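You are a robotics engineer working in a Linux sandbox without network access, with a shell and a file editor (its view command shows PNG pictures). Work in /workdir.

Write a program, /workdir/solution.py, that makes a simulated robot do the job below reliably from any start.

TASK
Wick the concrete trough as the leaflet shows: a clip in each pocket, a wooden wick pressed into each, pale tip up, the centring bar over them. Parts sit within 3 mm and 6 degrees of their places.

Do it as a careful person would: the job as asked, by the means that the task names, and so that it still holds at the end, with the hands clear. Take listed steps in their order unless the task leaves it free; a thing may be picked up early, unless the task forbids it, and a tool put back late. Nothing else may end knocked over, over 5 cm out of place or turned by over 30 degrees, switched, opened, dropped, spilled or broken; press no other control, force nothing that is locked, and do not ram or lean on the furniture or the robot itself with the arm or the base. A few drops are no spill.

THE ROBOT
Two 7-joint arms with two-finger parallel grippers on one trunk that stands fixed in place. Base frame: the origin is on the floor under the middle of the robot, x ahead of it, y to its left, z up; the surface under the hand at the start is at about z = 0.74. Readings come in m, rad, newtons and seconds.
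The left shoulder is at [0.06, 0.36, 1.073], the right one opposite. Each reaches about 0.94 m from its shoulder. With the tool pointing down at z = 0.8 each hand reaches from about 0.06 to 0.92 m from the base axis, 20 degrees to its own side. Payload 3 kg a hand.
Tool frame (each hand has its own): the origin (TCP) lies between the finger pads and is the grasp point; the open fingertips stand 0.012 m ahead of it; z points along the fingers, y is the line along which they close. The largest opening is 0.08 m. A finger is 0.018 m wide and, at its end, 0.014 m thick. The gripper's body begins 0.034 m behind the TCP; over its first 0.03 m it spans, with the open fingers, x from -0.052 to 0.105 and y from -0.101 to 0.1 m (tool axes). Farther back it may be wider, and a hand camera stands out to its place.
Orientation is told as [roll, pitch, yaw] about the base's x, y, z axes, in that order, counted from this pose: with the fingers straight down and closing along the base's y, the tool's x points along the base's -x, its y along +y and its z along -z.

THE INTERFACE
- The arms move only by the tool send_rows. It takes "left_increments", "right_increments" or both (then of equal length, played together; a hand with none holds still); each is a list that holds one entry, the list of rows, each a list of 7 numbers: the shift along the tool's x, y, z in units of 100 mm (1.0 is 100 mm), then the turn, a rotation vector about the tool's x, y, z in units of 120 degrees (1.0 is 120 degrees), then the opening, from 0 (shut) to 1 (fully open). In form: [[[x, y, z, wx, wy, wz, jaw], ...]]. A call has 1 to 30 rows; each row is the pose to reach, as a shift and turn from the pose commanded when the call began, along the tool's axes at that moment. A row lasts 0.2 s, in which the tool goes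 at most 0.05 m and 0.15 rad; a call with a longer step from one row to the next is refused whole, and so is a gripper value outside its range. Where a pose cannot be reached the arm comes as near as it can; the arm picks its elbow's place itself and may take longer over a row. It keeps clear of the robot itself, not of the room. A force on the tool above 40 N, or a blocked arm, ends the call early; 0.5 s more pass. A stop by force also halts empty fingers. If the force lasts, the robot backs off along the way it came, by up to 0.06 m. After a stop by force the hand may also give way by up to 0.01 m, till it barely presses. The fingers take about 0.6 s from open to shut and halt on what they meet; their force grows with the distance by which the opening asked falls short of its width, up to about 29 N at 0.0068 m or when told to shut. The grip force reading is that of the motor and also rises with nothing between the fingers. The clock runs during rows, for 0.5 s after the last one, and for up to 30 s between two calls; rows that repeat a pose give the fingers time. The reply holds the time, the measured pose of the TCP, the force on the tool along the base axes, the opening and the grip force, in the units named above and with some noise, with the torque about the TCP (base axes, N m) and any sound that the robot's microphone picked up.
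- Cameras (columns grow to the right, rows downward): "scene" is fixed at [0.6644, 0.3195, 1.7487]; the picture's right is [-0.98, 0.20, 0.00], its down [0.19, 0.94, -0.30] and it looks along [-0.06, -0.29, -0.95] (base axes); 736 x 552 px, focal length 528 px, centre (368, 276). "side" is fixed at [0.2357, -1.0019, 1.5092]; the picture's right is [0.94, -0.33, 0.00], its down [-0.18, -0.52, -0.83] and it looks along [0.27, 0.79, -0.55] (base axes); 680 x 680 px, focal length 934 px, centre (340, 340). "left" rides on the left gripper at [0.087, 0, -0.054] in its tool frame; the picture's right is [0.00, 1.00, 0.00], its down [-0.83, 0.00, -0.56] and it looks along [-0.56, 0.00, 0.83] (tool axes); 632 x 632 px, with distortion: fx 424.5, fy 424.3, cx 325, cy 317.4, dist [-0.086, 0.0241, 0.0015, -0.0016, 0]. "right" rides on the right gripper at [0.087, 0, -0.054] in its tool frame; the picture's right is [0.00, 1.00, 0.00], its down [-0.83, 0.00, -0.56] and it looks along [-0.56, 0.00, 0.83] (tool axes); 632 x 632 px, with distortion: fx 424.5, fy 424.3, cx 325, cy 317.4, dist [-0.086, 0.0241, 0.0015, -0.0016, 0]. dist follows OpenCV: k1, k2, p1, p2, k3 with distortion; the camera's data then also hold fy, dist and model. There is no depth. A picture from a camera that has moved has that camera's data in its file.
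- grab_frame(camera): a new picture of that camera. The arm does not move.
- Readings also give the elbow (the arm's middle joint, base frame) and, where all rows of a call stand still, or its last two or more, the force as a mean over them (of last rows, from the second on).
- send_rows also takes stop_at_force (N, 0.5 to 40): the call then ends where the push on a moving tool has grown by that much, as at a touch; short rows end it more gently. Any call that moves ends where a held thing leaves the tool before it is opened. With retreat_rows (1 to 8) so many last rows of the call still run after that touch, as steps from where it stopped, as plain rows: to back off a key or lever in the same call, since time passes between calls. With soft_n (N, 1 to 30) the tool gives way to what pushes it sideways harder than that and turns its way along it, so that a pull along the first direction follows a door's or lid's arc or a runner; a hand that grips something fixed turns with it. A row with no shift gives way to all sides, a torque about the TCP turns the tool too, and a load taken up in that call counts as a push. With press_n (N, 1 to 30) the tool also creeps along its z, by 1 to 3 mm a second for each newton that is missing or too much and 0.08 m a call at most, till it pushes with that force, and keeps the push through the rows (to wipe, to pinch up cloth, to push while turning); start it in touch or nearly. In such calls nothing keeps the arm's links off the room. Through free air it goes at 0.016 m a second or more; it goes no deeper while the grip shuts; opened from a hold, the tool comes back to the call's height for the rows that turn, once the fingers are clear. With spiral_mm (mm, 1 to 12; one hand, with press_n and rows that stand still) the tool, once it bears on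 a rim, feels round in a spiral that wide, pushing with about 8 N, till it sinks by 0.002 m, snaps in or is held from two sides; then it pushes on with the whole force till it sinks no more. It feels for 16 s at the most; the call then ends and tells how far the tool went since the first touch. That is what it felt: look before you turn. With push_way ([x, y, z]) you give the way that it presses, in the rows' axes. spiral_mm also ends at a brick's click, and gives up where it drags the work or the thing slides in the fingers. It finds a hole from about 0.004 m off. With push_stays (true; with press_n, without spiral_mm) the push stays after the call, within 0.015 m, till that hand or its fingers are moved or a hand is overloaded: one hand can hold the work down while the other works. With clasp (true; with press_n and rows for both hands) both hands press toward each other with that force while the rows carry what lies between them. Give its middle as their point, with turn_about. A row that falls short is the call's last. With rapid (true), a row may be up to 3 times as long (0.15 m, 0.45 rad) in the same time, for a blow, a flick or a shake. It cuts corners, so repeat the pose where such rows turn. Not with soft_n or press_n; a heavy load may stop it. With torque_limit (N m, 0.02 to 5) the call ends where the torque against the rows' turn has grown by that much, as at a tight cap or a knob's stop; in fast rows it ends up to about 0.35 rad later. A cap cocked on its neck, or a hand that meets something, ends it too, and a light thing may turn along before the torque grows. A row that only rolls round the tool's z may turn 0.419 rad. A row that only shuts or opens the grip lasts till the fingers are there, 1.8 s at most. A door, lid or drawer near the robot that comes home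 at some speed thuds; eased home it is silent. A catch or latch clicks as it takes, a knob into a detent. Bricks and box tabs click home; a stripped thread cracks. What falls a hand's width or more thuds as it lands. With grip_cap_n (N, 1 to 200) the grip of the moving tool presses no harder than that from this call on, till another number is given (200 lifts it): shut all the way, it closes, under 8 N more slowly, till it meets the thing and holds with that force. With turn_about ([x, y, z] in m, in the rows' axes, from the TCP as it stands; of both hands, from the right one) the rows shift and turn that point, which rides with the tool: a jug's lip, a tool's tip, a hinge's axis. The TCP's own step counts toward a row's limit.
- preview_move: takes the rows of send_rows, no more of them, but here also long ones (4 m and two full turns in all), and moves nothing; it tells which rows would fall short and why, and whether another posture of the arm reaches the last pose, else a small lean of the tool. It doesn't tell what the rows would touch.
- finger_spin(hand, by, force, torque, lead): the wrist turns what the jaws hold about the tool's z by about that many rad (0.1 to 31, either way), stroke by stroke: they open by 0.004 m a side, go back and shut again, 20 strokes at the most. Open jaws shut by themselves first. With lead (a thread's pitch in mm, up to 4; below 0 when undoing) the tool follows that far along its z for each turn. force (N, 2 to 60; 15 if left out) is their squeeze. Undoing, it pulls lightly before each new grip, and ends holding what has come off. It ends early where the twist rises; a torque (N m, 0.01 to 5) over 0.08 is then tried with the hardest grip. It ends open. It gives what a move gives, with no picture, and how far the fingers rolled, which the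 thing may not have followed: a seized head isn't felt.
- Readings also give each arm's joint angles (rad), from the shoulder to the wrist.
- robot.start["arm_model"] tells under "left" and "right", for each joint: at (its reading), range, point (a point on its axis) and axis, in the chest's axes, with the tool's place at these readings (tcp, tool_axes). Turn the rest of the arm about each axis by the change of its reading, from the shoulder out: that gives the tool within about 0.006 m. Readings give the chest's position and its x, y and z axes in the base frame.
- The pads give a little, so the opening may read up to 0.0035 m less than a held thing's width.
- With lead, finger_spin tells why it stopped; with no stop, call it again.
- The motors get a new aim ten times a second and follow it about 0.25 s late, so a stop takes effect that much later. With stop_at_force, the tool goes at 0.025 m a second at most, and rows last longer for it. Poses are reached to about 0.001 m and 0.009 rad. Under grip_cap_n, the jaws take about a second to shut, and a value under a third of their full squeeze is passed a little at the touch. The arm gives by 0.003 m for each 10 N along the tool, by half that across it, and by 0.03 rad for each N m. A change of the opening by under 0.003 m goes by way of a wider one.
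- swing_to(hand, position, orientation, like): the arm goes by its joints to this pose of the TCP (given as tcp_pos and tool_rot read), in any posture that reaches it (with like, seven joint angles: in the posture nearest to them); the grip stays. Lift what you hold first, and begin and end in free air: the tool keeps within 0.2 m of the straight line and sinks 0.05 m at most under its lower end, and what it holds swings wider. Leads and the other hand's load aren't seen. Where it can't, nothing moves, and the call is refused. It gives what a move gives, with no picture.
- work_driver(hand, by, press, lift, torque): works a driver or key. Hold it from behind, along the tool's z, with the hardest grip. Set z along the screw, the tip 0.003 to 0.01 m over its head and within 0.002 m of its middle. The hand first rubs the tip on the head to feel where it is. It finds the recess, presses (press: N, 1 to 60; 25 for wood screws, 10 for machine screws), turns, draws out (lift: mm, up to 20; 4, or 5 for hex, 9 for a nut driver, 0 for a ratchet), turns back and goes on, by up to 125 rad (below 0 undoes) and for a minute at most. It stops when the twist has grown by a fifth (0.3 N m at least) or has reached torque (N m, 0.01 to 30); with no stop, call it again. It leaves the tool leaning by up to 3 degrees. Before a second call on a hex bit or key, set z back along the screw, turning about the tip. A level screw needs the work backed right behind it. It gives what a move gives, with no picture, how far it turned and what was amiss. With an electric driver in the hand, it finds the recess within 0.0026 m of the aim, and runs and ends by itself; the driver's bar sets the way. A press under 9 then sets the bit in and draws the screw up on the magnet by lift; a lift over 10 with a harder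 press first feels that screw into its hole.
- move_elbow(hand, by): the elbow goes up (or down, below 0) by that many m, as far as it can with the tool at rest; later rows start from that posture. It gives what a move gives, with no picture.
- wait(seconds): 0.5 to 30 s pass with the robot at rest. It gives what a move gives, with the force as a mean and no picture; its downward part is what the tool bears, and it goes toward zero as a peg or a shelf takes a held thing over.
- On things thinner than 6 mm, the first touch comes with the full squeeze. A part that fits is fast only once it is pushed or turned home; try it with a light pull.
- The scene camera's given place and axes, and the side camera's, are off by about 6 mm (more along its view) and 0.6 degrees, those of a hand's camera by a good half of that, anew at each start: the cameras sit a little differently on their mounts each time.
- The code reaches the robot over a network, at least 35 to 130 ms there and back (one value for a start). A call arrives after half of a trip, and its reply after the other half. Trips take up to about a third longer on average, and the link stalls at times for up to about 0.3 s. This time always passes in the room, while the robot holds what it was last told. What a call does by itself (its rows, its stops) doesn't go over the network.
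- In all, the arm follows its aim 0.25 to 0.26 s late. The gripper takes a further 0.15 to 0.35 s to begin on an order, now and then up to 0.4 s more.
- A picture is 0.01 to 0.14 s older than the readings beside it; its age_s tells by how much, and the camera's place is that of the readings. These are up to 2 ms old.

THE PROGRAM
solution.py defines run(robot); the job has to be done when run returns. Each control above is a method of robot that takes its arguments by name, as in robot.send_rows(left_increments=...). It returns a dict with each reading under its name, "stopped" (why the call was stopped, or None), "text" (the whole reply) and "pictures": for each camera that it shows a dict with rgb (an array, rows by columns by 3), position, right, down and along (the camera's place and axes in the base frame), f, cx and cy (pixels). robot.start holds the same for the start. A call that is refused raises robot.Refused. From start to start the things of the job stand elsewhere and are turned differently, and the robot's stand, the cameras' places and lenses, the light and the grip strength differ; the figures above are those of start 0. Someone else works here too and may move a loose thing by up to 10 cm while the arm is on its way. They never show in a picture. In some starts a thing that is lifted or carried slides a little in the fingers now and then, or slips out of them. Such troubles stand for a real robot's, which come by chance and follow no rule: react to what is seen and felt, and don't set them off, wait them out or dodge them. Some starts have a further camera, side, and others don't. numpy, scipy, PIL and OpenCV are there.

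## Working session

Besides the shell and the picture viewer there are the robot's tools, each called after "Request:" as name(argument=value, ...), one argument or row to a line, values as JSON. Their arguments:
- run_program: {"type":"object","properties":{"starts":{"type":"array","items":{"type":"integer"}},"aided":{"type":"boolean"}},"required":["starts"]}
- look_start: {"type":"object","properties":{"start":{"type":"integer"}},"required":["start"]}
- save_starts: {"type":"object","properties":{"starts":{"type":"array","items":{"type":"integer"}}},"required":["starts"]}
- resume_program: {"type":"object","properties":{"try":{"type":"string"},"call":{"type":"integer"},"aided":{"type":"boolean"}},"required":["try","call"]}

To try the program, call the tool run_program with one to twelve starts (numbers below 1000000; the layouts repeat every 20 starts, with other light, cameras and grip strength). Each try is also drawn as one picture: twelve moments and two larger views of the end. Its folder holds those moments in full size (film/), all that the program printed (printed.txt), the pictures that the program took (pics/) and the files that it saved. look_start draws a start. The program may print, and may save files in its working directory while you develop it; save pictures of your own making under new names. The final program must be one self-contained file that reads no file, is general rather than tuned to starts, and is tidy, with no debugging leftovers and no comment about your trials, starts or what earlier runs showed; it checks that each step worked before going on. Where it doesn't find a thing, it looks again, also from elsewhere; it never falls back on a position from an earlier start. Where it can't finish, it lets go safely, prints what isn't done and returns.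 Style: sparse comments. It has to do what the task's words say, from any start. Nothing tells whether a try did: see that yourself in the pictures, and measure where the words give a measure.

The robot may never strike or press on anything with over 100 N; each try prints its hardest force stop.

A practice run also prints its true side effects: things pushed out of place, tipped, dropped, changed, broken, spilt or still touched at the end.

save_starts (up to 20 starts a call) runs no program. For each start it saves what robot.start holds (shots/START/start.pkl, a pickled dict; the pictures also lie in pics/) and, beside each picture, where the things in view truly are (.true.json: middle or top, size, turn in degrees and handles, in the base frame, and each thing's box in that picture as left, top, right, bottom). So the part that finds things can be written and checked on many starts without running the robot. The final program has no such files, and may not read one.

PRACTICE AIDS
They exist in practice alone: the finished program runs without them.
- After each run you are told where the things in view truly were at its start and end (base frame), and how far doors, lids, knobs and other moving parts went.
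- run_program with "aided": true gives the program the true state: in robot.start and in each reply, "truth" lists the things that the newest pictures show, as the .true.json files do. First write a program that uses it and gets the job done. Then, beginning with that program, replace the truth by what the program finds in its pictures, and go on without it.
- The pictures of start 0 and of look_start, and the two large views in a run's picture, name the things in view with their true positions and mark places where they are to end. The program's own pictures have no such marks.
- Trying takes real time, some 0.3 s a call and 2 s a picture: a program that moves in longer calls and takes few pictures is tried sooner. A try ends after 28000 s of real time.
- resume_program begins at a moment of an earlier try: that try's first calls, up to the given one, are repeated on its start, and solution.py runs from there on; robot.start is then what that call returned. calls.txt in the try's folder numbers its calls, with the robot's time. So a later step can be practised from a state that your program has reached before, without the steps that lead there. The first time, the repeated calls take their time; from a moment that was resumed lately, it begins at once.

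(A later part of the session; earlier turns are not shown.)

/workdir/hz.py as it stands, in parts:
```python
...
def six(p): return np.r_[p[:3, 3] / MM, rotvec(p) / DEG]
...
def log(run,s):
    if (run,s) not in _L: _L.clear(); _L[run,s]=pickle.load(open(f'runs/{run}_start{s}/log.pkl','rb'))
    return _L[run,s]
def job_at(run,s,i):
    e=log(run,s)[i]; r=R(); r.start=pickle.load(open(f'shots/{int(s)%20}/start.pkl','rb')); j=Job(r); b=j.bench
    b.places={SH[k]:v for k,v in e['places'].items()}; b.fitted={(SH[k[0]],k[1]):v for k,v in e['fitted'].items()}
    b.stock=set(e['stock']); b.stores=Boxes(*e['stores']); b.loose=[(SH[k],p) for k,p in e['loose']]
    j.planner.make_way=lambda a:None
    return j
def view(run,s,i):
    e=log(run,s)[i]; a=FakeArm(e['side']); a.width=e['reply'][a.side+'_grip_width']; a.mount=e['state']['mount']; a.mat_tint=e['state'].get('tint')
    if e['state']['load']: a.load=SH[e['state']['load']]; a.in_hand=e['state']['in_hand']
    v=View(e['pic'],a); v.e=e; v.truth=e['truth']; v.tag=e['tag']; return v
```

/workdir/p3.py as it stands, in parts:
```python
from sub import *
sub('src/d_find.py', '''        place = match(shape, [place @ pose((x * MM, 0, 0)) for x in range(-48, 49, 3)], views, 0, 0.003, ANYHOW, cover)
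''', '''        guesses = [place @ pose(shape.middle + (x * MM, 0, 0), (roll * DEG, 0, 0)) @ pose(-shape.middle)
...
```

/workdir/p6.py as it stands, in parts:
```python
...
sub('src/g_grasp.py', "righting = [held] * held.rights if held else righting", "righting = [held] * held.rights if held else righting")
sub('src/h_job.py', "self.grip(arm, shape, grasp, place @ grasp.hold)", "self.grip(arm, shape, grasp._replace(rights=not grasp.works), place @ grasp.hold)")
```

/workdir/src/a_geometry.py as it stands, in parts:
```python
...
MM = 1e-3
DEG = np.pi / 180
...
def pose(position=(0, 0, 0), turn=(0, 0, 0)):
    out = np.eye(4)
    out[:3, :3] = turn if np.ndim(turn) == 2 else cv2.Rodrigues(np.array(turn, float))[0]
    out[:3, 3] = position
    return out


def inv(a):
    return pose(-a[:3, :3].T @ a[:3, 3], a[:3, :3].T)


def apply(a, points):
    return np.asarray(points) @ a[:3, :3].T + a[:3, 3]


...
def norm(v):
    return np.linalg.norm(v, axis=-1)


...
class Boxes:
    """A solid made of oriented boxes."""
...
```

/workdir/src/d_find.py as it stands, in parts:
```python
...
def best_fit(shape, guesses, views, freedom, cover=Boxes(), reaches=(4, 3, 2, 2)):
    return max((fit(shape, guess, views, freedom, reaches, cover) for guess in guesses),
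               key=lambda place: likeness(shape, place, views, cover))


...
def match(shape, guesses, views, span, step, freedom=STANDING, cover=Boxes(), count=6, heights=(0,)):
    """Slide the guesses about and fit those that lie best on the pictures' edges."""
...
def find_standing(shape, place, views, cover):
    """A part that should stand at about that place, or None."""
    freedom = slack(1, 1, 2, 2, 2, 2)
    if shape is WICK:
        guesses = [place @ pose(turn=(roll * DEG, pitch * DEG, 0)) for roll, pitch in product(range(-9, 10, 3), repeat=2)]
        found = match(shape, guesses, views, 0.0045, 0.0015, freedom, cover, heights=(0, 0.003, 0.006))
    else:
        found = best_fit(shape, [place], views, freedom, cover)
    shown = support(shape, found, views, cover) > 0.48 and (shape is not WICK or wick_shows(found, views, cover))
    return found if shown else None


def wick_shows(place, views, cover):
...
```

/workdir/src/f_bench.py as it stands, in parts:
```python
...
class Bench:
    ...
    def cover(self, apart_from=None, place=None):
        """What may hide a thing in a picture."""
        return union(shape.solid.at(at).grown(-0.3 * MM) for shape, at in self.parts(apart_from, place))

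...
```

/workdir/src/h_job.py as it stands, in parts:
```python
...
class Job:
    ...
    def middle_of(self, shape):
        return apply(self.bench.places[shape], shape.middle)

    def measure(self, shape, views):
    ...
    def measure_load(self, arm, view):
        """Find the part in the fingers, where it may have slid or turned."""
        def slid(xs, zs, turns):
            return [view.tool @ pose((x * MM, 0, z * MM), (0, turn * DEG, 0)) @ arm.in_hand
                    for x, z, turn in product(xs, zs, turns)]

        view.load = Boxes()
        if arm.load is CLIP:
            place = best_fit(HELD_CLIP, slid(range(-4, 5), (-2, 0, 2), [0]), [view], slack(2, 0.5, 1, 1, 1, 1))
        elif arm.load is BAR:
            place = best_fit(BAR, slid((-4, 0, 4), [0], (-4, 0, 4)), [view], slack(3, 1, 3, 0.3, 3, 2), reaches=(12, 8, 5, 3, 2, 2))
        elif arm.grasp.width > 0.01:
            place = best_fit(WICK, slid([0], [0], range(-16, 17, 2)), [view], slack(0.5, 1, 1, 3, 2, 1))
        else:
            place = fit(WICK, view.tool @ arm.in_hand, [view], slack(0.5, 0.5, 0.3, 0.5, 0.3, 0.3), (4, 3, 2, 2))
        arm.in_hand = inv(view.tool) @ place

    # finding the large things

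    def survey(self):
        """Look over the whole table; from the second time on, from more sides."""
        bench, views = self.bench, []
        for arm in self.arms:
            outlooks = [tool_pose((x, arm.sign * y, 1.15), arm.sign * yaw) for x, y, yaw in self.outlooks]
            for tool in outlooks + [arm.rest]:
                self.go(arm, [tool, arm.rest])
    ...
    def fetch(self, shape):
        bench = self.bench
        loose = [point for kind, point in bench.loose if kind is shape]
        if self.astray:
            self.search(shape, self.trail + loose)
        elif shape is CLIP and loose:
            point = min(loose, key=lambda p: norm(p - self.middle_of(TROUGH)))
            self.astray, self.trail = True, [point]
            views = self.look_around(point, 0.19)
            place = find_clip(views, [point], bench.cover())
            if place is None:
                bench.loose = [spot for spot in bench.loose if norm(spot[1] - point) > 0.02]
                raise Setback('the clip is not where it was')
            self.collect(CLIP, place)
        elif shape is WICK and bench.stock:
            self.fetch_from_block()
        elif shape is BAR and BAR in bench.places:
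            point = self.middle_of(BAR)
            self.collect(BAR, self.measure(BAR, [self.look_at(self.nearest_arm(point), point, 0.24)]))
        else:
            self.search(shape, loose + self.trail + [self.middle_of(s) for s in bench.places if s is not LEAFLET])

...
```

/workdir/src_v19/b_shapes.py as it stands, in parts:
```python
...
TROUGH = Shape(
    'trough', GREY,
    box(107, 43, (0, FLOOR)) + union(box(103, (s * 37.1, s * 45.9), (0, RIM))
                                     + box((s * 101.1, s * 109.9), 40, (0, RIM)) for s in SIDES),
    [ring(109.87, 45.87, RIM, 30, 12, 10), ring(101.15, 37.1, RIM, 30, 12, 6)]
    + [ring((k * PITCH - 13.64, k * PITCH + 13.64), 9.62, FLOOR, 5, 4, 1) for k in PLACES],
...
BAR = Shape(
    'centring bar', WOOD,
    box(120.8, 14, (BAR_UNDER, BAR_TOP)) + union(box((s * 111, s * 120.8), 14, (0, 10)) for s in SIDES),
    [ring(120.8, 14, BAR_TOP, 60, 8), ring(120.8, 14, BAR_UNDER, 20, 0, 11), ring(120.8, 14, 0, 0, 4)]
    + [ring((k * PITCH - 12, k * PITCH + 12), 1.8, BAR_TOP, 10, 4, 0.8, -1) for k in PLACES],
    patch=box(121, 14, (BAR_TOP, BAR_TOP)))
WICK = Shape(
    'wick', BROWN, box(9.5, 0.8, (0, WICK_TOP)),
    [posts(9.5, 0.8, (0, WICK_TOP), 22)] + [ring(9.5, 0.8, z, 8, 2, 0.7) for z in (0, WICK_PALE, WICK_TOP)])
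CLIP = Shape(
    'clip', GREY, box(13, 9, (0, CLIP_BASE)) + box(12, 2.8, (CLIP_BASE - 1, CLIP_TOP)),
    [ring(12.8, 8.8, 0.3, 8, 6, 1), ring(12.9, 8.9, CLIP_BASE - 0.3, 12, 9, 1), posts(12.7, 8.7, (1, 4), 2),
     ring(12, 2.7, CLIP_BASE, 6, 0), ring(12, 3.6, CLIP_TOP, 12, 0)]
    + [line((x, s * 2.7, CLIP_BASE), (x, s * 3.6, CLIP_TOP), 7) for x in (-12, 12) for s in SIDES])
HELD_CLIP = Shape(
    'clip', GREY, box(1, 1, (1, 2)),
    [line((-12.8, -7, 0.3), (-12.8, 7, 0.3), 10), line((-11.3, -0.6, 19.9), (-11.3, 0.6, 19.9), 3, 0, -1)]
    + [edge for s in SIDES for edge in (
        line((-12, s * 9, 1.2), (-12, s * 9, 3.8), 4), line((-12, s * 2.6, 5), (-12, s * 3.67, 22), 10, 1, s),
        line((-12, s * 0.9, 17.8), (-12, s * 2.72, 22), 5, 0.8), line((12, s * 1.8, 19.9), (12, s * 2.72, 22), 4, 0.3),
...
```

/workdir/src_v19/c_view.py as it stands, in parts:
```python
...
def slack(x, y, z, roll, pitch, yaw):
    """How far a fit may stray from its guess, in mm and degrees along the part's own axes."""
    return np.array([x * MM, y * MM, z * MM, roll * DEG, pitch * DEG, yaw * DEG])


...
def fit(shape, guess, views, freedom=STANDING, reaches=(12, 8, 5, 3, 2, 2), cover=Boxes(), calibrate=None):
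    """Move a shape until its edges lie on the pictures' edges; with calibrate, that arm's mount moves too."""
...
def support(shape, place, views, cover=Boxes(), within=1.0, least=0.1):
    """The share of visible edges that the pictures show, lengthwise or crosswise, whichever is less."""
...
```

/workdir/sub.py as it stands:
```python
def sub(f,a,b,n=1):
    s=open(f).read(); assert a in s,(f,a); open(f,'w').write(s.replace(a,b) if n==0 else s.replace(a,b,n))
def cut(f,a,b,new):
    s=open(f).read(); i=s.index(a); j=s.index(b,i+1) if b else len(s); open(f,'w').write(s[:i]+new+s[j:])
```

```bash
cd /workdir && python - <<'EOF'
import re,glob,numpy as np
np.set_printoptions(precision=2,suppress=True,linewidth=150)
for name in ('clip','wick','centring bar'):
    rows=[];src=[]
    for f in glob.glob('runs/019*/log.txt')+glob.glob('runs/02[0-3]*/log.txt'):
        pic=0
        for l in open(f):
            if ' pic ' in l: pic=l.split()[3]
            if f'load {name} change' in l:
                v=[float(x) for x in re.findall(r'-?\d+\.\d*',l)]
                if len(v)==12: rows.append(v[1:]); src.append((f[5:-8],pic))
    a=np.array(rows); print(name,len(a)); print(np.percentile(a,[0,2,50,98,100],axis=0))
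    for k in np.argsort(a[:,6])[:4]: print('  ',src[k],a[k])
EOF
```

```text
clip 156
[[-3.84 -0.59 -3.53 -1.21 -0.99 -0.45  0.   -2.89 -2.13 -2.43 -1.11]
 [-1.34 -0.46 -2.12 -0.78 -0.69 -0.29  0.63 -1.9  -1.74 -1.35 -0.89]
 [ 0.04  0.01 -0.33  0.03  0.18  0.01  0.88  0.27 -0.11  0.17  0.28]
 [ 1.72  0.47  1.11  1.24  1.24  0.32  0.98  1.56  1.83  2.76  1.39]
 [ 3.22  0.64  1.63  1.61  1.56  0.36  1.    3.12  3.02  4.46  1.67]]
   ('019_start11', '50') [-2.75  0.03 -3.53  0.   -0.    0.    0.    3.12  0.24  4.46 -0.15]
   ('023_start37', '64') [-1.15 -0.    1.63  0.13 -0.44 -0.07  0.17 -0.45 -2.13 -0.9   0.32]
   ('019_start11', '49') [ 0.18  0.14 -1.   -0.27  0.48  0.18  0.25  1.01 -0.41  1.1  -0.45]
   ('023_start36', '37') [-0.36  0.02  0.46  0.06  0.26 -0.03  0.62  0.61 -0.51 -1.49 -0.34]
wick 140
[[-0.34 -0.45 -0.24 -0.29 -0.17 -0.35  0.54 -1.3  -1.4  -6.5  -0.58]
 [-0.23 -0.28 -0.21 -0.16 -0.1  -0.26  0.71 -1.12 -1.29 -3.1  -0.5 ]
 [ 0.04 -0.02  0.02  0.01  0.04 -0.03  0.88  0.08 -0.24  0.24 -0.23]
 [ 0.39  0.24  0.32  0.17  0.16  0.19  0.97  1.3   1.2   1.74  0.82]
 [ 0.55  0.36  0.41  0.33  0.21  0.23  0.97  1.51  1.61  2.21  1.95]]
   ('019_start7', '58') [ 0.06 -0.11  0.02 -0.08  0.02 -0.23  0.54  0.41 -0.28 -6.13 -0.08]
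   ('019_start7', '57') [ 0.12 -0.05  0.07  0.13  0.05 -0.19  0.67 -0.   -0.81 -6.5  -0.09]
   ('019_start7', '50') [ 0.05 -0.05  0.01 -0.04  0.01 -0.18  0.7   0.04  0.99 -3.08 -0.05]
   ('022_start32', '94') [ 0.18  0.22  0.19 -0.06  0.14 -0.21  0.71 -0.35 -0.28  1.65 -0.1 ]
centring bar 36
[[-0.67 -0.44 -0.41 -0.16 -0.3  -0.26  0.5  -1.19 -1.14 -1.13 -0.41]
 [-0.51 -0.34 -0.3  -0.1  -0.3  -0.23  0.6  -1.06 -1.1  -1.06 -0.4 ]
 [-0.02  0.   -0.   -0.    0.03  0.    0.8   0.12 -0.17  0.04 -0.15]
 [ 0.19  0.3   0.42  0.08  0.46  0.26  0.95  1.6   0.84  1.73  0.59]
 [ 0.2   0.31  0.51  0.09  0.52  0.39  0.96  1.8   0.84  1.83  0.61]]
   ('023_start36', '109') [-0.01 -0.   -0.06 -0.01  0.08  0.    0.5   0.69 -0.52  0.79 -0.12]
   ('022_start32', '119') [ 0.11  0.31 -0.06  0.04 -0.3  -0.13  0.65  0.46  0.3   1.56 -0.11]
   ('019_start11', '117') [-0.02  0.28  0.17  0.03  0.3   0.39  0.7   1.8  -0.19  0.9  -0.36]
   ('019_start11', '118') [-0.01  0.01 -0.02  0.05  0.03 -0.    0.7   1.18 -0.63  0.72 -0.33]
```

```bash
cd /workdir && cat > p8.py <<'EOF'
from sub import *
cut('src/h_job.py', "        view.load = Boxes()\n        if arm.load is CLIP:", "    # finding the large things", '''        shape, reaches = arm.load, (4, 3, 2, 2)
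        if shape is CLIP:
            shape, guesses, freedom = HELD_CLIP, slid(range(-4, 5), (-2, 0, 2, 4), [0]), slack(2, 0.5, 1, 1, 1, 1)
        elif shape is BAR:
            guesses, freedom = slid((-4, 0, 4), [0], (-4, 0, 4)), slack(3, 1, 3, 0.3, 3, 2)
            reaches = (12, 8, 5, 3, 2, 2)
        elif arm.grasp.width > 0.01:
            guesses, freedom = slid([0], [0], range(-16, 17, 2)), slack(0.5, 1, 1, 3, 2, 1)
        else:
            guesses, freedom = slid([0], [0], [0]), slack(0.5, 0.5, 0.3, 0.5, 0.3, 0.3)
        view.load, cover = Boxes(), self.bench.cover()
        place = best_fit(shape, guesses, [view], freedom, cover, reaches)
        if support(shape, place, [view], cover) > 0.45:
            arm.in_hand = inv(view.tool) @ place

''')
cut('src/d_find.py', "    freedom = slack(1, 1, 2, 2, 2, 2)\n", "    shown = support", '''    freedom = slack(1, 1, 2, 2, 2, 2)
    if shape is BAR:
        found = fit(shape, place, views, freedom, (4, 3, 2, 2), cover)
    else:
        span, most = (0.0045, 9) if shape is WICK else (0.0075, 12)
        guesses = [place @ pose(turn=(roll * DEG, pitch * DEG, 0))
                   for roll, pitch in product(np.linspace(-most, most, 7), repeat=2)]
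        found = match(shape, guesses, views, span, 0.0015, freedom, cover, heights=(0, 0.003, 0.006))
        found = best_fit(shape, [found, place], views, freedom, cover) if shape is CLIP else found
''')
sub('src/h_job.py', "point = min(loose, key=lambda p: norm(p - self.middle_of(TROUGH)))", "point = min(loose, key=lambda p: norm(p - self.middle_of(TROUGH)))")
EOF
python p8.py; cat > g17.py <<'EOF'
from hz import *
np.set_printoptions(precision=1, suppress=True, linewidth=150)
rows=[]
for run,s in [('024',51),('024',71),('024',91)]+[('023',s) for s in (25,29,31,36,37,38,39)]+[('022',s) for s in (22,24,27,32,33,35)]:
    L=log(run,s)
    for i in range(1,len(L)-3):
        if L[i]['tag']=='inspect' and L[i-1]['tag']!='inspect' and (s!=51 or i<80):
            j=job_at(run,s,i); b=j.bench
            if any(k[0] is WICK for k in b.fitted): break
            vs=[view(run,s,k) for k in range(i,i+3)]; T=j.measure(TROUGH,vs)
            for (sh,k),at in b.fitted.items():
                p=T@at; c=b.cover(sh,p); t=time.time(); f=find_standing(sh,p,vs,c)
                if f is None: print(run,s,i,k,'None'); continue
                d=six(inv(p)@f); r=np.r_[(apply(inv(p)@f,CLIP.middle)-CLIP.middle)/MM,d[3:],100*support(sh,f,vs,c),time.time()-t]; rows.append(r)
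                if norm(r[:3])>2.2 or norm(r[3:6])>5: print(run,s,i,k,r)
print(len(rows)); print(np.percentile(rows,[0,2,50,98,100],axis=0))
EOF
python g17.py
```

```text
024 51 75 -1 [ 0.7 -0.7  3.5 -1.6 -4.7 -1.5 72.1  0.8]
024 51 75 0 [ 0.1 -0.5  2.8  5.8  1.7  0.2 73.8  0.8]
024 51 75 1 [-3.2  0.1  3.3  2.6 15.8  0.8 71.4  0.9]
024 71 30 -1 [-0.2 -0.7 -1.2 -5.1  0.6  0.7 73.3  0.8]
024 71 40 -1 [-0.1  0.4  1.   3.8  3.6  0.  74.5  0.9]
024 91 27 -1 [-0.1  0.4  0.4  4.5 -2.5 -0.6 67.   0.8]
024 91 45 -1 [ 0.6 -0.4  2.5  5.8 -1.1 -0.6 66.   0.9]
023 25 44 1 [-0.3 -0.6  2.8  5.1  2.1  1.4 59.9  0.9]
023 25 54 0 [ 0.2 -0.1  1.7  3.9 -3.9 -0.7 71.1  1. ]
023 29 38 1 [-0.4  0.3 -0.1 -0.8  5.4  0.5 73.3  1.4]
023 29 48 1 [-0.4  0.4 -0.3 -0.2  6.3  0.7 75.6  1.4]
023 29 48 0 [ 0.2  0.2 -0.3 -0.2 -6.1  0.1 72.9  0.7]
023 29 58 1 [-0.3  0.4 -0.4  0.2  5.8  1.3 77.8  0.9]
023 29 58 -1 [ 0.8 -0.3  2.1  4.5 -1.8 -0.7 69.2  1. ]
023 36 38 1 [ 0.4 -0.4  0.3 -4.2  6.6 -3.  76.1  0.9]
023 36 48 1 [ 0.7  0.7 -0.4  3.3 10.2  1.3 73.7  1.3]
023 36 48 0 [-0.4  0.6  0.1 -1.   6.3 -0.3 69.   0.7]
023 36 58 1 [ 0.5 -0.5  0.5 -6.   5.4 -2.5 71.3  0.8]
023 36 58 0 [-0.4  0.9 -0.1  4.   6.3  1.1 70.3  0.7]
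023 37 65 -1 [ 0.7 -0.2  2.4  4.  -1.7 -1.  71.   0.9]
023 38 27 1 [-0.5 -0.2 -0.2 -1.   8.8  0.9 77.8  0.8]
023 39 55 0 [ 0.8 -0.3  0.3 -4.4  2.4 -0.7 75.   0.8]
023 39 74 0 [-0.3 -0.4  0.2 -7.   4.5  1.9 77.4  0.8]
022 24 23 1 [ 0.5 -0.   1.1 -3.3 11.9 -1.8 80.2  0.9]
022 24 38 1 [-0.1  0.1  1.4 -3.2  3.8 -0.1 79.6  1. ]
022 24 53 1 [ 0.1 -0.1  0.6 -3.5  5.7 -1.3 76.6  1.1]
022 24 53 0 [-0.7  0.7  0.1  2.7  5.8  0.9 78.5  0.8]
022 27 47 1 [ 0.5 -0.2 -0.3  0.7 -5.4 -0.5 75.3  0.9]
022 27 47 0 [-0.3  0.3  0.6  1.8  5.7  1.3 79.1  0.8]
022 27 63 1 [-0.5 -0.5  1.1 -1.3 11.8 -0.4 73.3  0.9]
022 27 63 0 [-0.4  0.2  0.8  1.6  5.5  1.5 78.5  0.6]
022 27 63 -1 [ 0.4  0.2 -0.3  7.2 -4.   0.7 72.4  0.7]
022 32 23 1 [-0.5  0.2  1.9  2.7  4.2  1.5 79.   1.2]
022 32 33 1 [-0.8  0.4  0.1  0.4  5.1  1.4 74.5  1.5]
022 32 74 0 [-0.8 -0.5  0.2 -6.7  2.1  0.6 81.2  0.6]
022 33 38 0 [ 0.4  0.4  0.4  5.8 -4.   1.4 81.8  0.6]
022 33 59 1 [ 0.7  0.3  0.5 -0.2  6.7  0.4 77.4  0.7]
022 33 59 0 [ 0.3  0.3  0.7  4.3 -3.8  0.2 79.7  0.6]
022 35 69 1 [-0.6 -0.3  2.3 -0.5  2.7  0.  75.2  0.7]
022 35 69 0 [-0.5 -0.5  0.5 -4.5  3.6  0.8 81.8  0.7]
98
[[-3.2 -0.7 -1.2 -7.  -6.1 -3.  59.9  0.6]
 [-0.8 -0.6 -0.4 -6.  -4.8 -1.8 66.   0.6]
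 [-0.   0.2  0.9  1.7  1.2  0.  76.4  0.8]
 [ 0.8  0.7  2.8  5.8 11.8  1.5 86.   1.4]
 [ 1.   0.9  3.5  7.2 15.8  1.9 89.8  1.5]]
```

```bash
cd /workdir && wc -l src/*.py && cat b.sh && cat src/a_geometry.py src/b_shapes.py src/c_view.py
```

```text
  224 src/a_geometry.py
   75 src/b_shapes.py
  194 src/c_view.py
  226 src/d_find.py
  180 src/e_arm.py
  157 src/f_bench.py
  250 src/g_grasp.py
  514 src/h_job.py
 1820 total
#!/bin/bash
# b.sh "python line with DROPS"  -> dev build
cd /workdir; cat src/*.py dbg.py > solution.py; echo "$1" >> solution.py; python -c "import solution"
"""Wick the concrete trough: a clip in each pocket, a wick pressed into each clip, the centring bar on top.

Parts are found by colour and measured by fitting their edges in the hand cameras, whose mounts are first
calibrated on the trough. Poses are 4 x 4 matrices in metres; shapes are written in millimetres.
"""
from collections import Counter, namedtuple
from contextlib import suppress
from itertools import islice, product

import cv2
import numpy as np
from scipy import ndimage
from scipy.optimize import least_squares
from scipy.spatial.transform import Rotation

MM = 1e-3
DEG = np.pi / 180
TABLE = 0.74
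UP = np.array([0.0, 0.0, 1.0])
SIDES = (-1, 1)
WORK_AREA = (0.2, 1.1, -0.75, 0.75)


class Setback(Exception):
    """A step did not work and may be tried again."""


class Slip(Setback):
    """The fingers have lost their load."""


class Cramp(Setback):
    """An arm cannot get where it should."""

    def __init__(self, arm):
        super().__init__(f'the {arm.side} arm did not get there')
        self.arm = arm


# ---------------------------------------------------------------- geometry

def pose(position=(0, 0, 0), turn=(0, 0, 0)):
    out = np.eye(4)
    out[:3, :3] = turn if np.ndim(turn) == 2 else cv2.Rodrigues(np.array(turn, float))[0]
    out[:3, 3] = position
    return out


def inv(a):
    return pose(-a[:3, :3].T @ a[:3, 3], a[:3, :3].T)


def apply(a, points):
    return np.asarray(points) @ a[:3, :3].T + a[:3, 3]


def shifted(a, by):
    return pose(a[:3, 3] + by, a[:3, :3])


def rotvec(a):
    return Rotation.from_matrix(a[:3, :3]).as_rotvec()


def norm(v):
    return np.linalg.norm(v, axis=-1)


def unit(v):
    return v / (norm(v)[..., None] + 1e-12)


def distance(a, b):
    return norm(a[:3, 3] - b[:3, 3])


def heading(v):
    return np.arctan2(v[1], v[0])


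def lean(a):
    return np.arccos(np.clip(a[2, 2], -1, 1))


def wrap(angle, middle=0.0):
    return (angle - middle + np.pi) % (2 * np.pi) - np.pi + middle


def on_table(x, y, yaw=0.0):
    return pose((x, y, TABLE), (0, 0, yaw))


def levelled(a):
    return on_table(a[0, 3], a[1, 3], heading(a[:3, 0]))


def with_level_axis(a, axis, most=np.pi):
    slope = np.clip(np.arctan2(a[2, axis], norm(a[:2, axis])), -most, most)
    return pose(a[:3, 3], slope * unit(np.cross(UP, a[:3, axis]))) @ pose(turn=a[:3, :3])


HALF_TURN = pose(turn=(0, 0, np.pi))
TOOL_DOWN = pose(turn=(0, np.pi, 0))
CAMERA = pose((0.0868, 0, -0.0536), (0, -0.5963, 0)) @ pose(turn=(0, 0, np.pi / 2))


def either_way(place):
    return [place, place @ HALF_TURN]


def nearest_way(place, like):
    return place if place[:3, 0] @ like[:3, 0] > 0 else place @ HALF_TURN


def tool_pose(position, yaw=0.0, tilt=(0, 0, 0)):
    return pose(position, tilt) @ pose(turn=(0, 0, yaw)) @ TOOL_DOWN


def yaw_and_tilt(tool):
    back = -tool[:3, 2]
    tilt = unit(np.cross(UP, back)) * np.arccos(np.clip(back[2], -1, 1))
    return heading(-(pose(turn=-tilt) @ tool)[:3, 0]), tilt


class Boxes:
    """A solid made of oriented boxes."""

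    def __init__(self, frames=(), halves=()):
        self.frames = np.reshape(frames, (-1, 4, 4))
        self.halves = np.reshape(halves, (-1, 3))

    def __add__(self, other):
        return Boxes(np.concatenate([self.frames, other.frames]), np.concatenate([self.halves, other.halves]))

    def at(self, place):
        return Boxes(place @ self.frames, self.halves)

    def grown(self, by):
        return Boxes(self.frames, self.halves + by)

    def corners(self):
        signs = np.array(list(product(SIDES, repeat=3)))
        return [apply(frame, signs * half) for frame, half in zip(self.frames, self.halves)]

    def lowest(self):
        return (self.frames[:, 2, 3] - (np.abs(self.frames[:, 2, :3]) * self.halves).sum(1)).min()

    def local(self, points):
        return (np.reshape(points, (1, -1, 3)) - self.frames[:, None, :3, 3]) @ self.frames[:, :3, :3]

    def contain(self, points):
        return (np.abs(self.local(points)) < self.halves[:, None]).all(2).any(0)

    def hide(self, points, eye):
        start = self.local(eye)
        way = self.local(points) - start + 1e-12
        a, b = (-self.halves[:, None] - start) / way, (self.halves[:, None] - start) / way
        enter, leave = np.minimum(a, b).max(2), np.maximum(a, b).min(2)
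        return ((enter < leave) & (enter < 1) & (enter > 0)).any(0)

    def gap(self, other):
        """Least separation from another solid by the separating axis test; below 0 they overlap."""
        n, m = len(self.halves), len(other.halves)
        if not n or not m:
            return np.inf
        a = np.broadcast_to(self.frames[:, None, :3, :3].swapaxes(2, 3), (n, m, 3, 3))
        b = np.broadcast_to(other.frames[None, :, :3, :3].swapaxes(2, 3), (n, m, 3, 3))
        crossed = np.cross(a[:, :, :, None], b[:, :, None]).reshape(n, m, 9, 3)
        axes = np.concatenate([a, b, unit(crossed + 1e-7 * UP)], 2)
        between = other.frames[None, :, :3, 3] - self.frames[:, None, :3, 3]
        apart = np.abs((axes * between[:, :, None]).sum(3))
        apart -= (np.abs(axes @ a.swapaxes(2, 3)) * self.halves[:, None, None]).sum(3)
        apart -= (np.abs(axes @ b.swapaxes(2, 3)) * other.halves[None, :, None]).sum(3)
        return apart.max(2).min()


def span(extent):
    return sorted(extent) if np.ndim(extent) else (-extent, extent)


def box(x, y, z):
    """Each extent is a (from, to) pair or a half width."""
    ends = np.array([span(x), span(y), span(z)]) * MM
    return Boxes(pose(ends.mean(1)), (ends[:, 1] - ends[:, 0]) / 2)


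def union(solids):
    return sum(solids, Boxes())


def line(a, b, count, inset=0.0, shade=0):
    """Edge samples: a point, a direction and the brighter side (1 right, -1 left, 0 either)."""
    a, b = np.array(a) * MM, np.array(b) * MM
    way = unit(b - a)
    points = np.linspace(a + way * inset * MM, b - way * inset * MM, 2 * count + 1)[1::2]
    return np.hstack([points, np.tile([*way, shade], (count, 1))])


def ring(x, y, z, along, across, inset=0.0, inside=0):
    x, y, shades = span(x), span(y), (inside, -inside)
    return np.vstack([line((x[0], v, z), (x[1], v, z), along, inset, -shade) for v, shade in zip(y, shades)]
                     + [line((u, y[0], z), (u, y[1], z), across, inset, shade) for u, shade in zip(x, shades)])


def posts(x, y, z, count):
    return np.vstack([line((u, v, z[0]), (u, v, z[1]), count) for u in span(x) for v in span(y)])


def fingers(opening):
    half = opening / 2 / MM
    return union(box(8.8, (s * half, s * (half + 13.4)), (-6, 11.5))
                 + box(10, (s * (half + 6), s * (half + 20)), (-15, -6))
                 + box(10.5, (s * (half + 10), s * (half + 26)), (-36, -15)) for s in SIDES)


HAND_BODY = (box(21, 103, (-125, -34)) + box((-53, -20), 18, (-83, -45)) + box(45, 45, (-290, -92))
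             + box(30, (0, 95), (-155, -110)) + box((20, 85), 7, (-100, -68))
             + box(15, 14, (-28, 0)).at(CAMERA))


def hand_solid(tool, opening):
    return (HAND_BODY + fingers(opening)).at(tool)


# ---------------------------------------------------------------- the parts

UNSEEN, MAT, GREY, WOOD, BROWN = range(5)


class Shape:
    """A part's solid and edges. The origin is the middle of its foot, with x along it and z up."""

    def __init__(self, name, colour, solid, edges, patch=None):
        self.name, self.colour, self.solid, self.edges = name, colour, solid, np.vstack(edges)
        self.patch = patch
        corners = np.vstack(solid.corners())
        self.middle = (corners.max(0) + corners.min(0)) / 2


PITCH, BLOCK_PITCH = 62, 50
RIM, FLOOR, POCKET_FLOOR = 46, 12.85, 7.3
CLIP_BASE, CLIP_TOP = 5, 22
WICK_PALE, WICK_TOP = 59, 66
BAR_UNDER, BAR_TOP = 9, 17
SLOT_FLOOR, BLOCK_TOP = 8, 26
PLACES = (-1, 0, 1)

TROUGH = Shape(
    'trough', GREY,
    box(107, 43, (0, FLOOR)) + union(box(103, (s * 37.1, s * 45.9), (0, RIM))
                                     + box((s * 101.1, s * 109.9), 40, (0, RIM)) for s in SIDES),
    [ring(109.87, 45.87, RIM, 30, 12, 10), ring(101.15, 37.1, RIM, 30, 12, 6)]
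    + [ring((k * PITCH - 13.64, k * PITCH + 13.64), 9.62, FLOOR, 5, 4, 1) for k in PLACES],
    patch=box(110, 46, (RIM, RIM)))
TROUGH_SIDES = Shape('trough', GREY, TROUGH.solid, [ring(100, y, RIM, 30, 0) for y in (37.1, 45.87)])
BLOCK = Shape(
    'wick block', WOOD, box(80, 30, (0, BLOCK_TOP)),
    [ring(80, 30, BLOCK_TOP, 30, 14), ring(80, 30, 0, 10, 4)],
    patch=box(80, 30, (BLOCK_TOP, BLOCK_TOP)))
BAR = Shape(
    'centring bar', WOOD,
    box(120.8, 14, (BAR_UNDER, BAR_TOP)) + union(box((s * 111, s * 120.8), 14, (0, 10)) for s in SIDES),
    [ring(120.8, 14, BAR_TOP, 60, 8), ring(120.8, 14, BAR_UNDER, 20, 0, 11), ring(120.8, 14, 0, 0, 4)]
    + [ring((k * PITCH - 12, k * PITCH + 12), 1.8, BAR_TOP, 10, 4, 0.8, -1) for k in PLACES],
    patch=box(121, 14, (BAR_TOP, BAR_TOP)))
WICK = Shape(
    'wick', BROWN, box(9.5, 0.8, (0, WICK_TOP)),
    [posts(9.5, 0.8, (0, WICK_TOP), 22)] + [ring(9.5, 0.8, z, 8, 2, 0.7) for z in (0, WICK_PALE, WICK_TOP)])
CLIP = Shape(
    'clip', GREY, box(13, 9, (0, CLIP_BASE)) + box(12, 2.8, (CLIP_BASE - 1, CLIP_TOP)),
    [ring(12.8, 8.8, 0.3, 8, 6, 1), ring(12.9, 8.9, CLIP_BASE - 0.3, 12, 9, 1), posts(12.7, 8.7, (1, 4), 2),
     ring(12, 2.7, CLIP_BASE, 6, 0), ring(12, 3.6, CLIP_TOP, 12, 0)]
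    + [line((x, s * 2.7, CLIP_BASE), (x, s * 3.6, CLIP_TOP), 7) for x in (-12, 12) for s in SIDES])
HELD_CLIP = Shape(
    'clip', GREY, box(1, 1, (1, 2)),
    [line((-12.8, -7, 0.3), (-12.8, 7, 0.3), 10), line((-11.3, -0.6, 19.9), (-11.3, 0.6, 19.9), 3, 0, -1)]
    + [edge for s in SIDES for edge in (
        line((-12, s * 9, 1.2), (-12, s * 9, 3.8), 4), line((-12, s * 2.6, 5), (-12, s * 3.67, 22), 10, 1, s),
        line((-12, s * 0.9, 17.8), (-12, s * 2.72, 22), 5, 0.8), line((12, s * 1.8, 19.9), (12, s * 2.72, 22), 4, 0.3),
        line((-5, s * 0.9, 17.8), (10, s * 0.9, 17.8), 8, 0, -s))])
LEAFLET = Shape(
    'leaflet', GREY,
    box(210, (0, 10), (-3, 302)).at(pose((0, -0.095, 0.003), (-29.2 * DEG, 0, 0))) + box(210, (-45, 97), (0, 85))
    + box(210, (10, 85), (0, 185)),
    [line((-210, -95, 3), (210, -95, 3), 50), line((-210, 52, 266), (210, 52, 266), 20)]
    + [line((x, -95, 3), (x, 52, 266), 30) for x in (-210, 210)],
    patch=box(210, (-96, -46), (0, 0)))
SEAT_HEIGHT = {CLIP: POCKET_FLOOR, WICK: POCKET_FLOOR + CLIP_BASE, BAR: RIM - BAR_UNDER}


def seat(shape, k):
    """Where a part belongs in the trough's frame."""
    return pose((k * PITCH * MM, 0, SEAT_HEIGHT[shape] * MM))


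def block_seat(block, k):
    return block @ pose((k * BLOCK_PITCH * MM, 0, SLOT_FLOOR * MM))


# ---------------------------------------------------------------- pictures

class View:
    """One picture with its camera. Hand cameras share their arm's calibrated mount."""

    def __init__(self, picture, arm=None):
        self.rgb = np.asarray(picture['rgb'], np.float32)
        axes = np.column_stack([picture['right'], picture['down'], picture['along']])
        self.given = pose(picture['position'], Rotation.from_matrix(axes).as_matrix())
        self.focal = np.array([picture['f'], picture.get('fy', picture['f'])])
        self.centre = np.array([picture['cx'], picture['cy']])
        self.lens = np.array(picture.get('dist', np.zeros(5)), float)
        self.size = np.array(self.rgb.shape[1::-1])
        self.arm = arm
        self.tool = self.given @ inv(CAMERA)
        self.fingers = fingers(arm.width).at(self.tool) if arm else Boxes()
        self.load = arm.load.solid.at(self.tool @ arm.in_hand).grown(1.5 * MM) if arm and arm.load else Boxes()
        self.tones = cv2.GaussianBlur(self.rgb, (0, 0), 0.7) + 12
        self.grains = {}
        red, green, blue = cv2.split(np.log(cv2.GaussianBlur(self.rgb, (0, 0), 0.9) + 4))
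        tint = np.dstack([red - green, red - blue])
        self.mat_tint = arm.mat_tint if arm else None
        if self.mat_tint is None:
            greenish = (green - red > 0.12) & (2 * green - red - blue > 0.25)
            self.mat_tint = np.median(tint[greenish], 0) if greenish.any() else np.array([-0.25, -0.1])
        redness, warmth = cv2.split((tint - self.mat_tint).astype(np.float32))
        rust, mat = redness - 0.35 * warmth, redness < 0.11
        brown = (rust > np.median(rust[~mat]) + 0.085) & (redness > 0.48)
        self.colour = np.select([mat, brown, warmth > 0.45], [MAT, BROWN, WOOD], GREY)

    @property
    def camera(self):
        return self.given @ self.arm.mount if self.arm else self.given

    def project(self, points, camera=None):
        local = apply(inv(self.camera if camera is None else camera), points)
        depth = np.maximum(local[..., 2], 1e-3)
        x, y = np.clip(local[..., 0] / depth, -9, 9), np.clip(local[..., 1] / depth, -9, 9)
        k1, k2, p1, p2 = self.lens[:4]
        r = np.minimum(x * x + y * y, 2)
        radial = 1 + r * (k1 + r * k2)
        bent = np.stack([x * radial + 2 * p1 * x * y + p2 * (r + 2 * x * x),
                         y * radial + 2 * p2 * x * y + p1 * (r + 2 * y * y)], -1)
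        return bent * self.focal + self.centre

    def to_plane(self, pixels, z):
        bent = (np.reshape(pixels, (-1, 1, 2)) - self.centre) / self.focal
        flat = cv2.undistortPoints(bent, np.eye(3), self.lens)[:, 0]
        rays = np.column_stack([flat, np.ones(len(flat))]) @ self.camera[:3, :3].T
        return self.camera[:3, 3] + rays * (z - self.camera[2, 3]) / np.minimum(rays[:, 2:], -1e-3)

    def frames(self, pixels, border=4):
        return ((pixels > border) & (pixels < self.size - 1 - border)).all(-1)

    def sees(self, points, cover=Boxes()):
        hidden = (self.fingers + self.load + cover).hide(points, self.camera[:3, 3])
        return self.frames(self.project(points)) & ~hidden

    def colours(self, cover=Boxes()):
        return np.where(self.outline((self.fingers + self.load).grown(4 * MM) + cover), UNSEEN, self.colour)

    def value_at(self, image, points):
        pixels = self.project(points)
        index = np.clip(np.rint(pixels), 0, self.size - 1).astype(int)
        return image[index[..., 1], index[..., 0]] * self.frames(pixels, 0)

    def colour_at(self, points, cover=Boxes()):
        return self.value_at(self.colours(cover), points)

    def scale_at(self, point):
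        return self.focal[0] / max(apply(inv(self.camera), point)[2], 0.05)

    def grain(self, blur):
        """Edge strength and direction at each pixel, as a vector at twice the angle of the edge's normal."""
        if blur not in self.grains:
            down, right = np.gradient(np.log(self.tones), axis=(0, 1))
            field = np.dstack([(right ** 2 - down ** 2).sum(2), (2 * right * down).sum(2)])
            self.grains[blur] = cv2.GaussianBlur(field / (norm(field)[..., None] + 0.006), (0, 0), max(blur, 0.5))
        return self.grains[blur]

    def outline(self, solid):
        mask = np.zeros(self.colour.shape, np.uint8)
        for corners in solid.corners():
            points = np.linspace(corners[:, None], corners[None], 5).reshape(-1, 3)
            points = points[apply(inv(self.camera), points)[:, 2] > 0.02]
            if len(points):
                cv2.fillConvexPoly(mask, cv2.convexHull(np.rint(self.project(points)).astype(np.int32)), 1)
        return mask > 0

    def trace(self, edges, place):
        """Pixels and picture normals of edge samples."""
        pixels = self.project(apply(place, edges[:, :3]))
        along = unit(self.project(apply(place, edges[:, :3] + edges[:, 3:6] * 1e-4)) - pixels)
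        return pixels, along[:, ::-1] * (-1, 1)

    def nearest_edges(self, edges, place, reach):
        """Offsets along the normals to the best edge within reach, and whether there is one."""
        pixels, normals = self.trace(edges, place)
        steps = np.arange(-reach - 1, reach + 1.1, 0.5)
        profile = sample(self.tones, pixels[:, None] + steps[:, None] * normals[:, None], cv2.INTER_CUBIC)
        change = (profile[:, 2:] - profile[:, :-2]) / profile.mean((1, 2), keepdims=True)
        slope = norm(change) * (change.sum(2) * edges[:, 6:] >= 0)
        before, here, after = slope[:, :-2], slope[:, 1:-1], slope[:, 2:]
        steps = steps[2:-2]
        peaks = (here >= before) & (here > after) & (here > 0.04)
        merit = peaks * np.sqrt(np.minimum(here, 0.3)) * np.exp(-0.7 * (steps / reach) ** 2)
        best = np.arange(len(pixels)), merit.argmax(1)
        bend = np.minimum(before[best] - 2 * here[best] + after[best], -1e-6)
        return steps[best[1]] + np.clip(0.25 * (before[best] - after[best]) / bend, -0.5, 0.5), merit[best] > 0


def sample(image, pixels, method=cv2.INTER_LINEAR):
    return cv2.remap(image, pixels.astype(np.float32), None, method, borderMode=cv2.BORDER_REPLICATE)


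def nudge(step):
    return pose(step[:3], step[3:])


def slack(x, y, z, roll, pitch, yaw):
    """How far a fit may stray from its guess, in mm and degrees along the part's own axes."""
    return np.array([x * MM, y * MM, z * MM, roll * DEG, pitch * DEG, yaw * DEG])


STANDING = slack(20, 20, 1, 0.1, 0.1, 10)
ANYHOW = slack(20, 20, 20, 20, 20, 20)
MOUNT_SLACK = slack(4, 4, 4, 0.4, 0.4, 0.4)


def visible_edges(shape, place, view, cover=Boxes()):
    solid = shape.solid.grown(-0.25 * MM).at(place) + cover
    return shape.edges[view.sees(apply(place, shape.edges[:, :3]), solid)]


def fit(shape, guess, views, freedom=STANDING, reaches=(12, 8, 5, 3, 2, 2), cover=Boxes(), calibrate=None):
    """Move a shape until its edges lie on the pictures' edges; with calibrate, that arm's mount moves too."""
    place = guess
    spread = np.concatenate([freedom, MOUNT_SLACK]) if calibrate else freedom
    probes = [nudge(step) for step in np.eye(6) * 1e-5]
    for reach in reaches:
        slopes, misses = [np.zeros((0, len(spread)))], [np.zeros(0)]
        for view in views:
            edges = visible_edges(shape, place, view, cover)
            if not len(edges):
                continue
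            pixels, normals = view.trace(edges, place)
            offsets, found = view.nearest_edges(edges, place, reach)
            moved = [view.project(apply(place @ probe, edges[:, :3])) for probe in probes]
            if calibrate:
                moved += [view.project(apply(place, edges[:, :3]), view.camera @ probe) for probe in probes]
            slopes.append((((np.array(moved) - pixels) * normals).sum(2).T / 1e-5)[found])
            misses.append(offsets[found])
        slope, miss = np.vstack(slopes) * spread, np.concatenate(misses)
        strays = [inv(guess) @ place] + ([calibrate.mount] if calibrate else [])
        strayed = np.concatenate([np.r_[stray[:3, 3], rotvec(stray)] for stray in strays]) / spread
        step = np.zeros(len(spread))
        for scale in np.geomspace(reach, max(0.35, reach / 6), 6):
            weighted = slope.T / (1 + ((miss - slope @ step) / scale) ** 2) / max(1, reach / 2) ** 2
            step = np.linalg.solve(weighted @ slope + np.eye(len(step)), weighted @ miss - strayed)
        step *= spread
        place = place @ nudge(step[:6])
        if calibrate:
            calibrate.mount = calibrate.mount @ nudge(step[6:])
    return place


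def support(shape, place, views, cover=Boxes(), within=1.0, least=0.1):
    """The share of visible edges that the pictures show, lengthwise or crosswise, whichever is less."""
    hits, total = np.zeros(2), np.zeros(2)
    for view in views:
        edges = visible_edges(shape, place, view, cover)
        if len(edges):
            offsets, found = view.nearest_edges(edges, place, np.ceil(2 * within))
            hits += np.bincount(edges[:, 3] > 0.5, found & (np.abs(offsets) < within), 2)
            total += np.bincount(edges[:, 3] > 0.5, None, 2)
    every = np.bincount(shape.edges[:, 3] > 0.5)
    return (hits / np.maximum(total, least * np.maximum(every, 1)))[every > 0].min()


def calibrate_mount(arm, shape, views, places):
    """Find the camera's mount that brings the places seen from several sides together; return that place."""
    points = shape.edges[::8, :3]
    seen = [view.project(apply(place, points)) for view, place in zip(views, places)]
    spread = np.r_[STANDING, MOUNT_SLACK]

    def misses(x):
        place, mount = places[0] @ nudge((x * spread)[:6]), nudge((x * spread)[6:])
        return np.r_[x, np.ravel([v.project(apply(place, points), v.given @ mount) for v in views] - np.array(seen))]

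    best = least_squares(misses, np.zeros(12)).x * spread
    arm.mount = nudge(best[6:])
    return fit(shape, places[0] @ nudge(best[:6]), views, reaches=(6, 4, 3, 2, 2), calibrate=arm)
```

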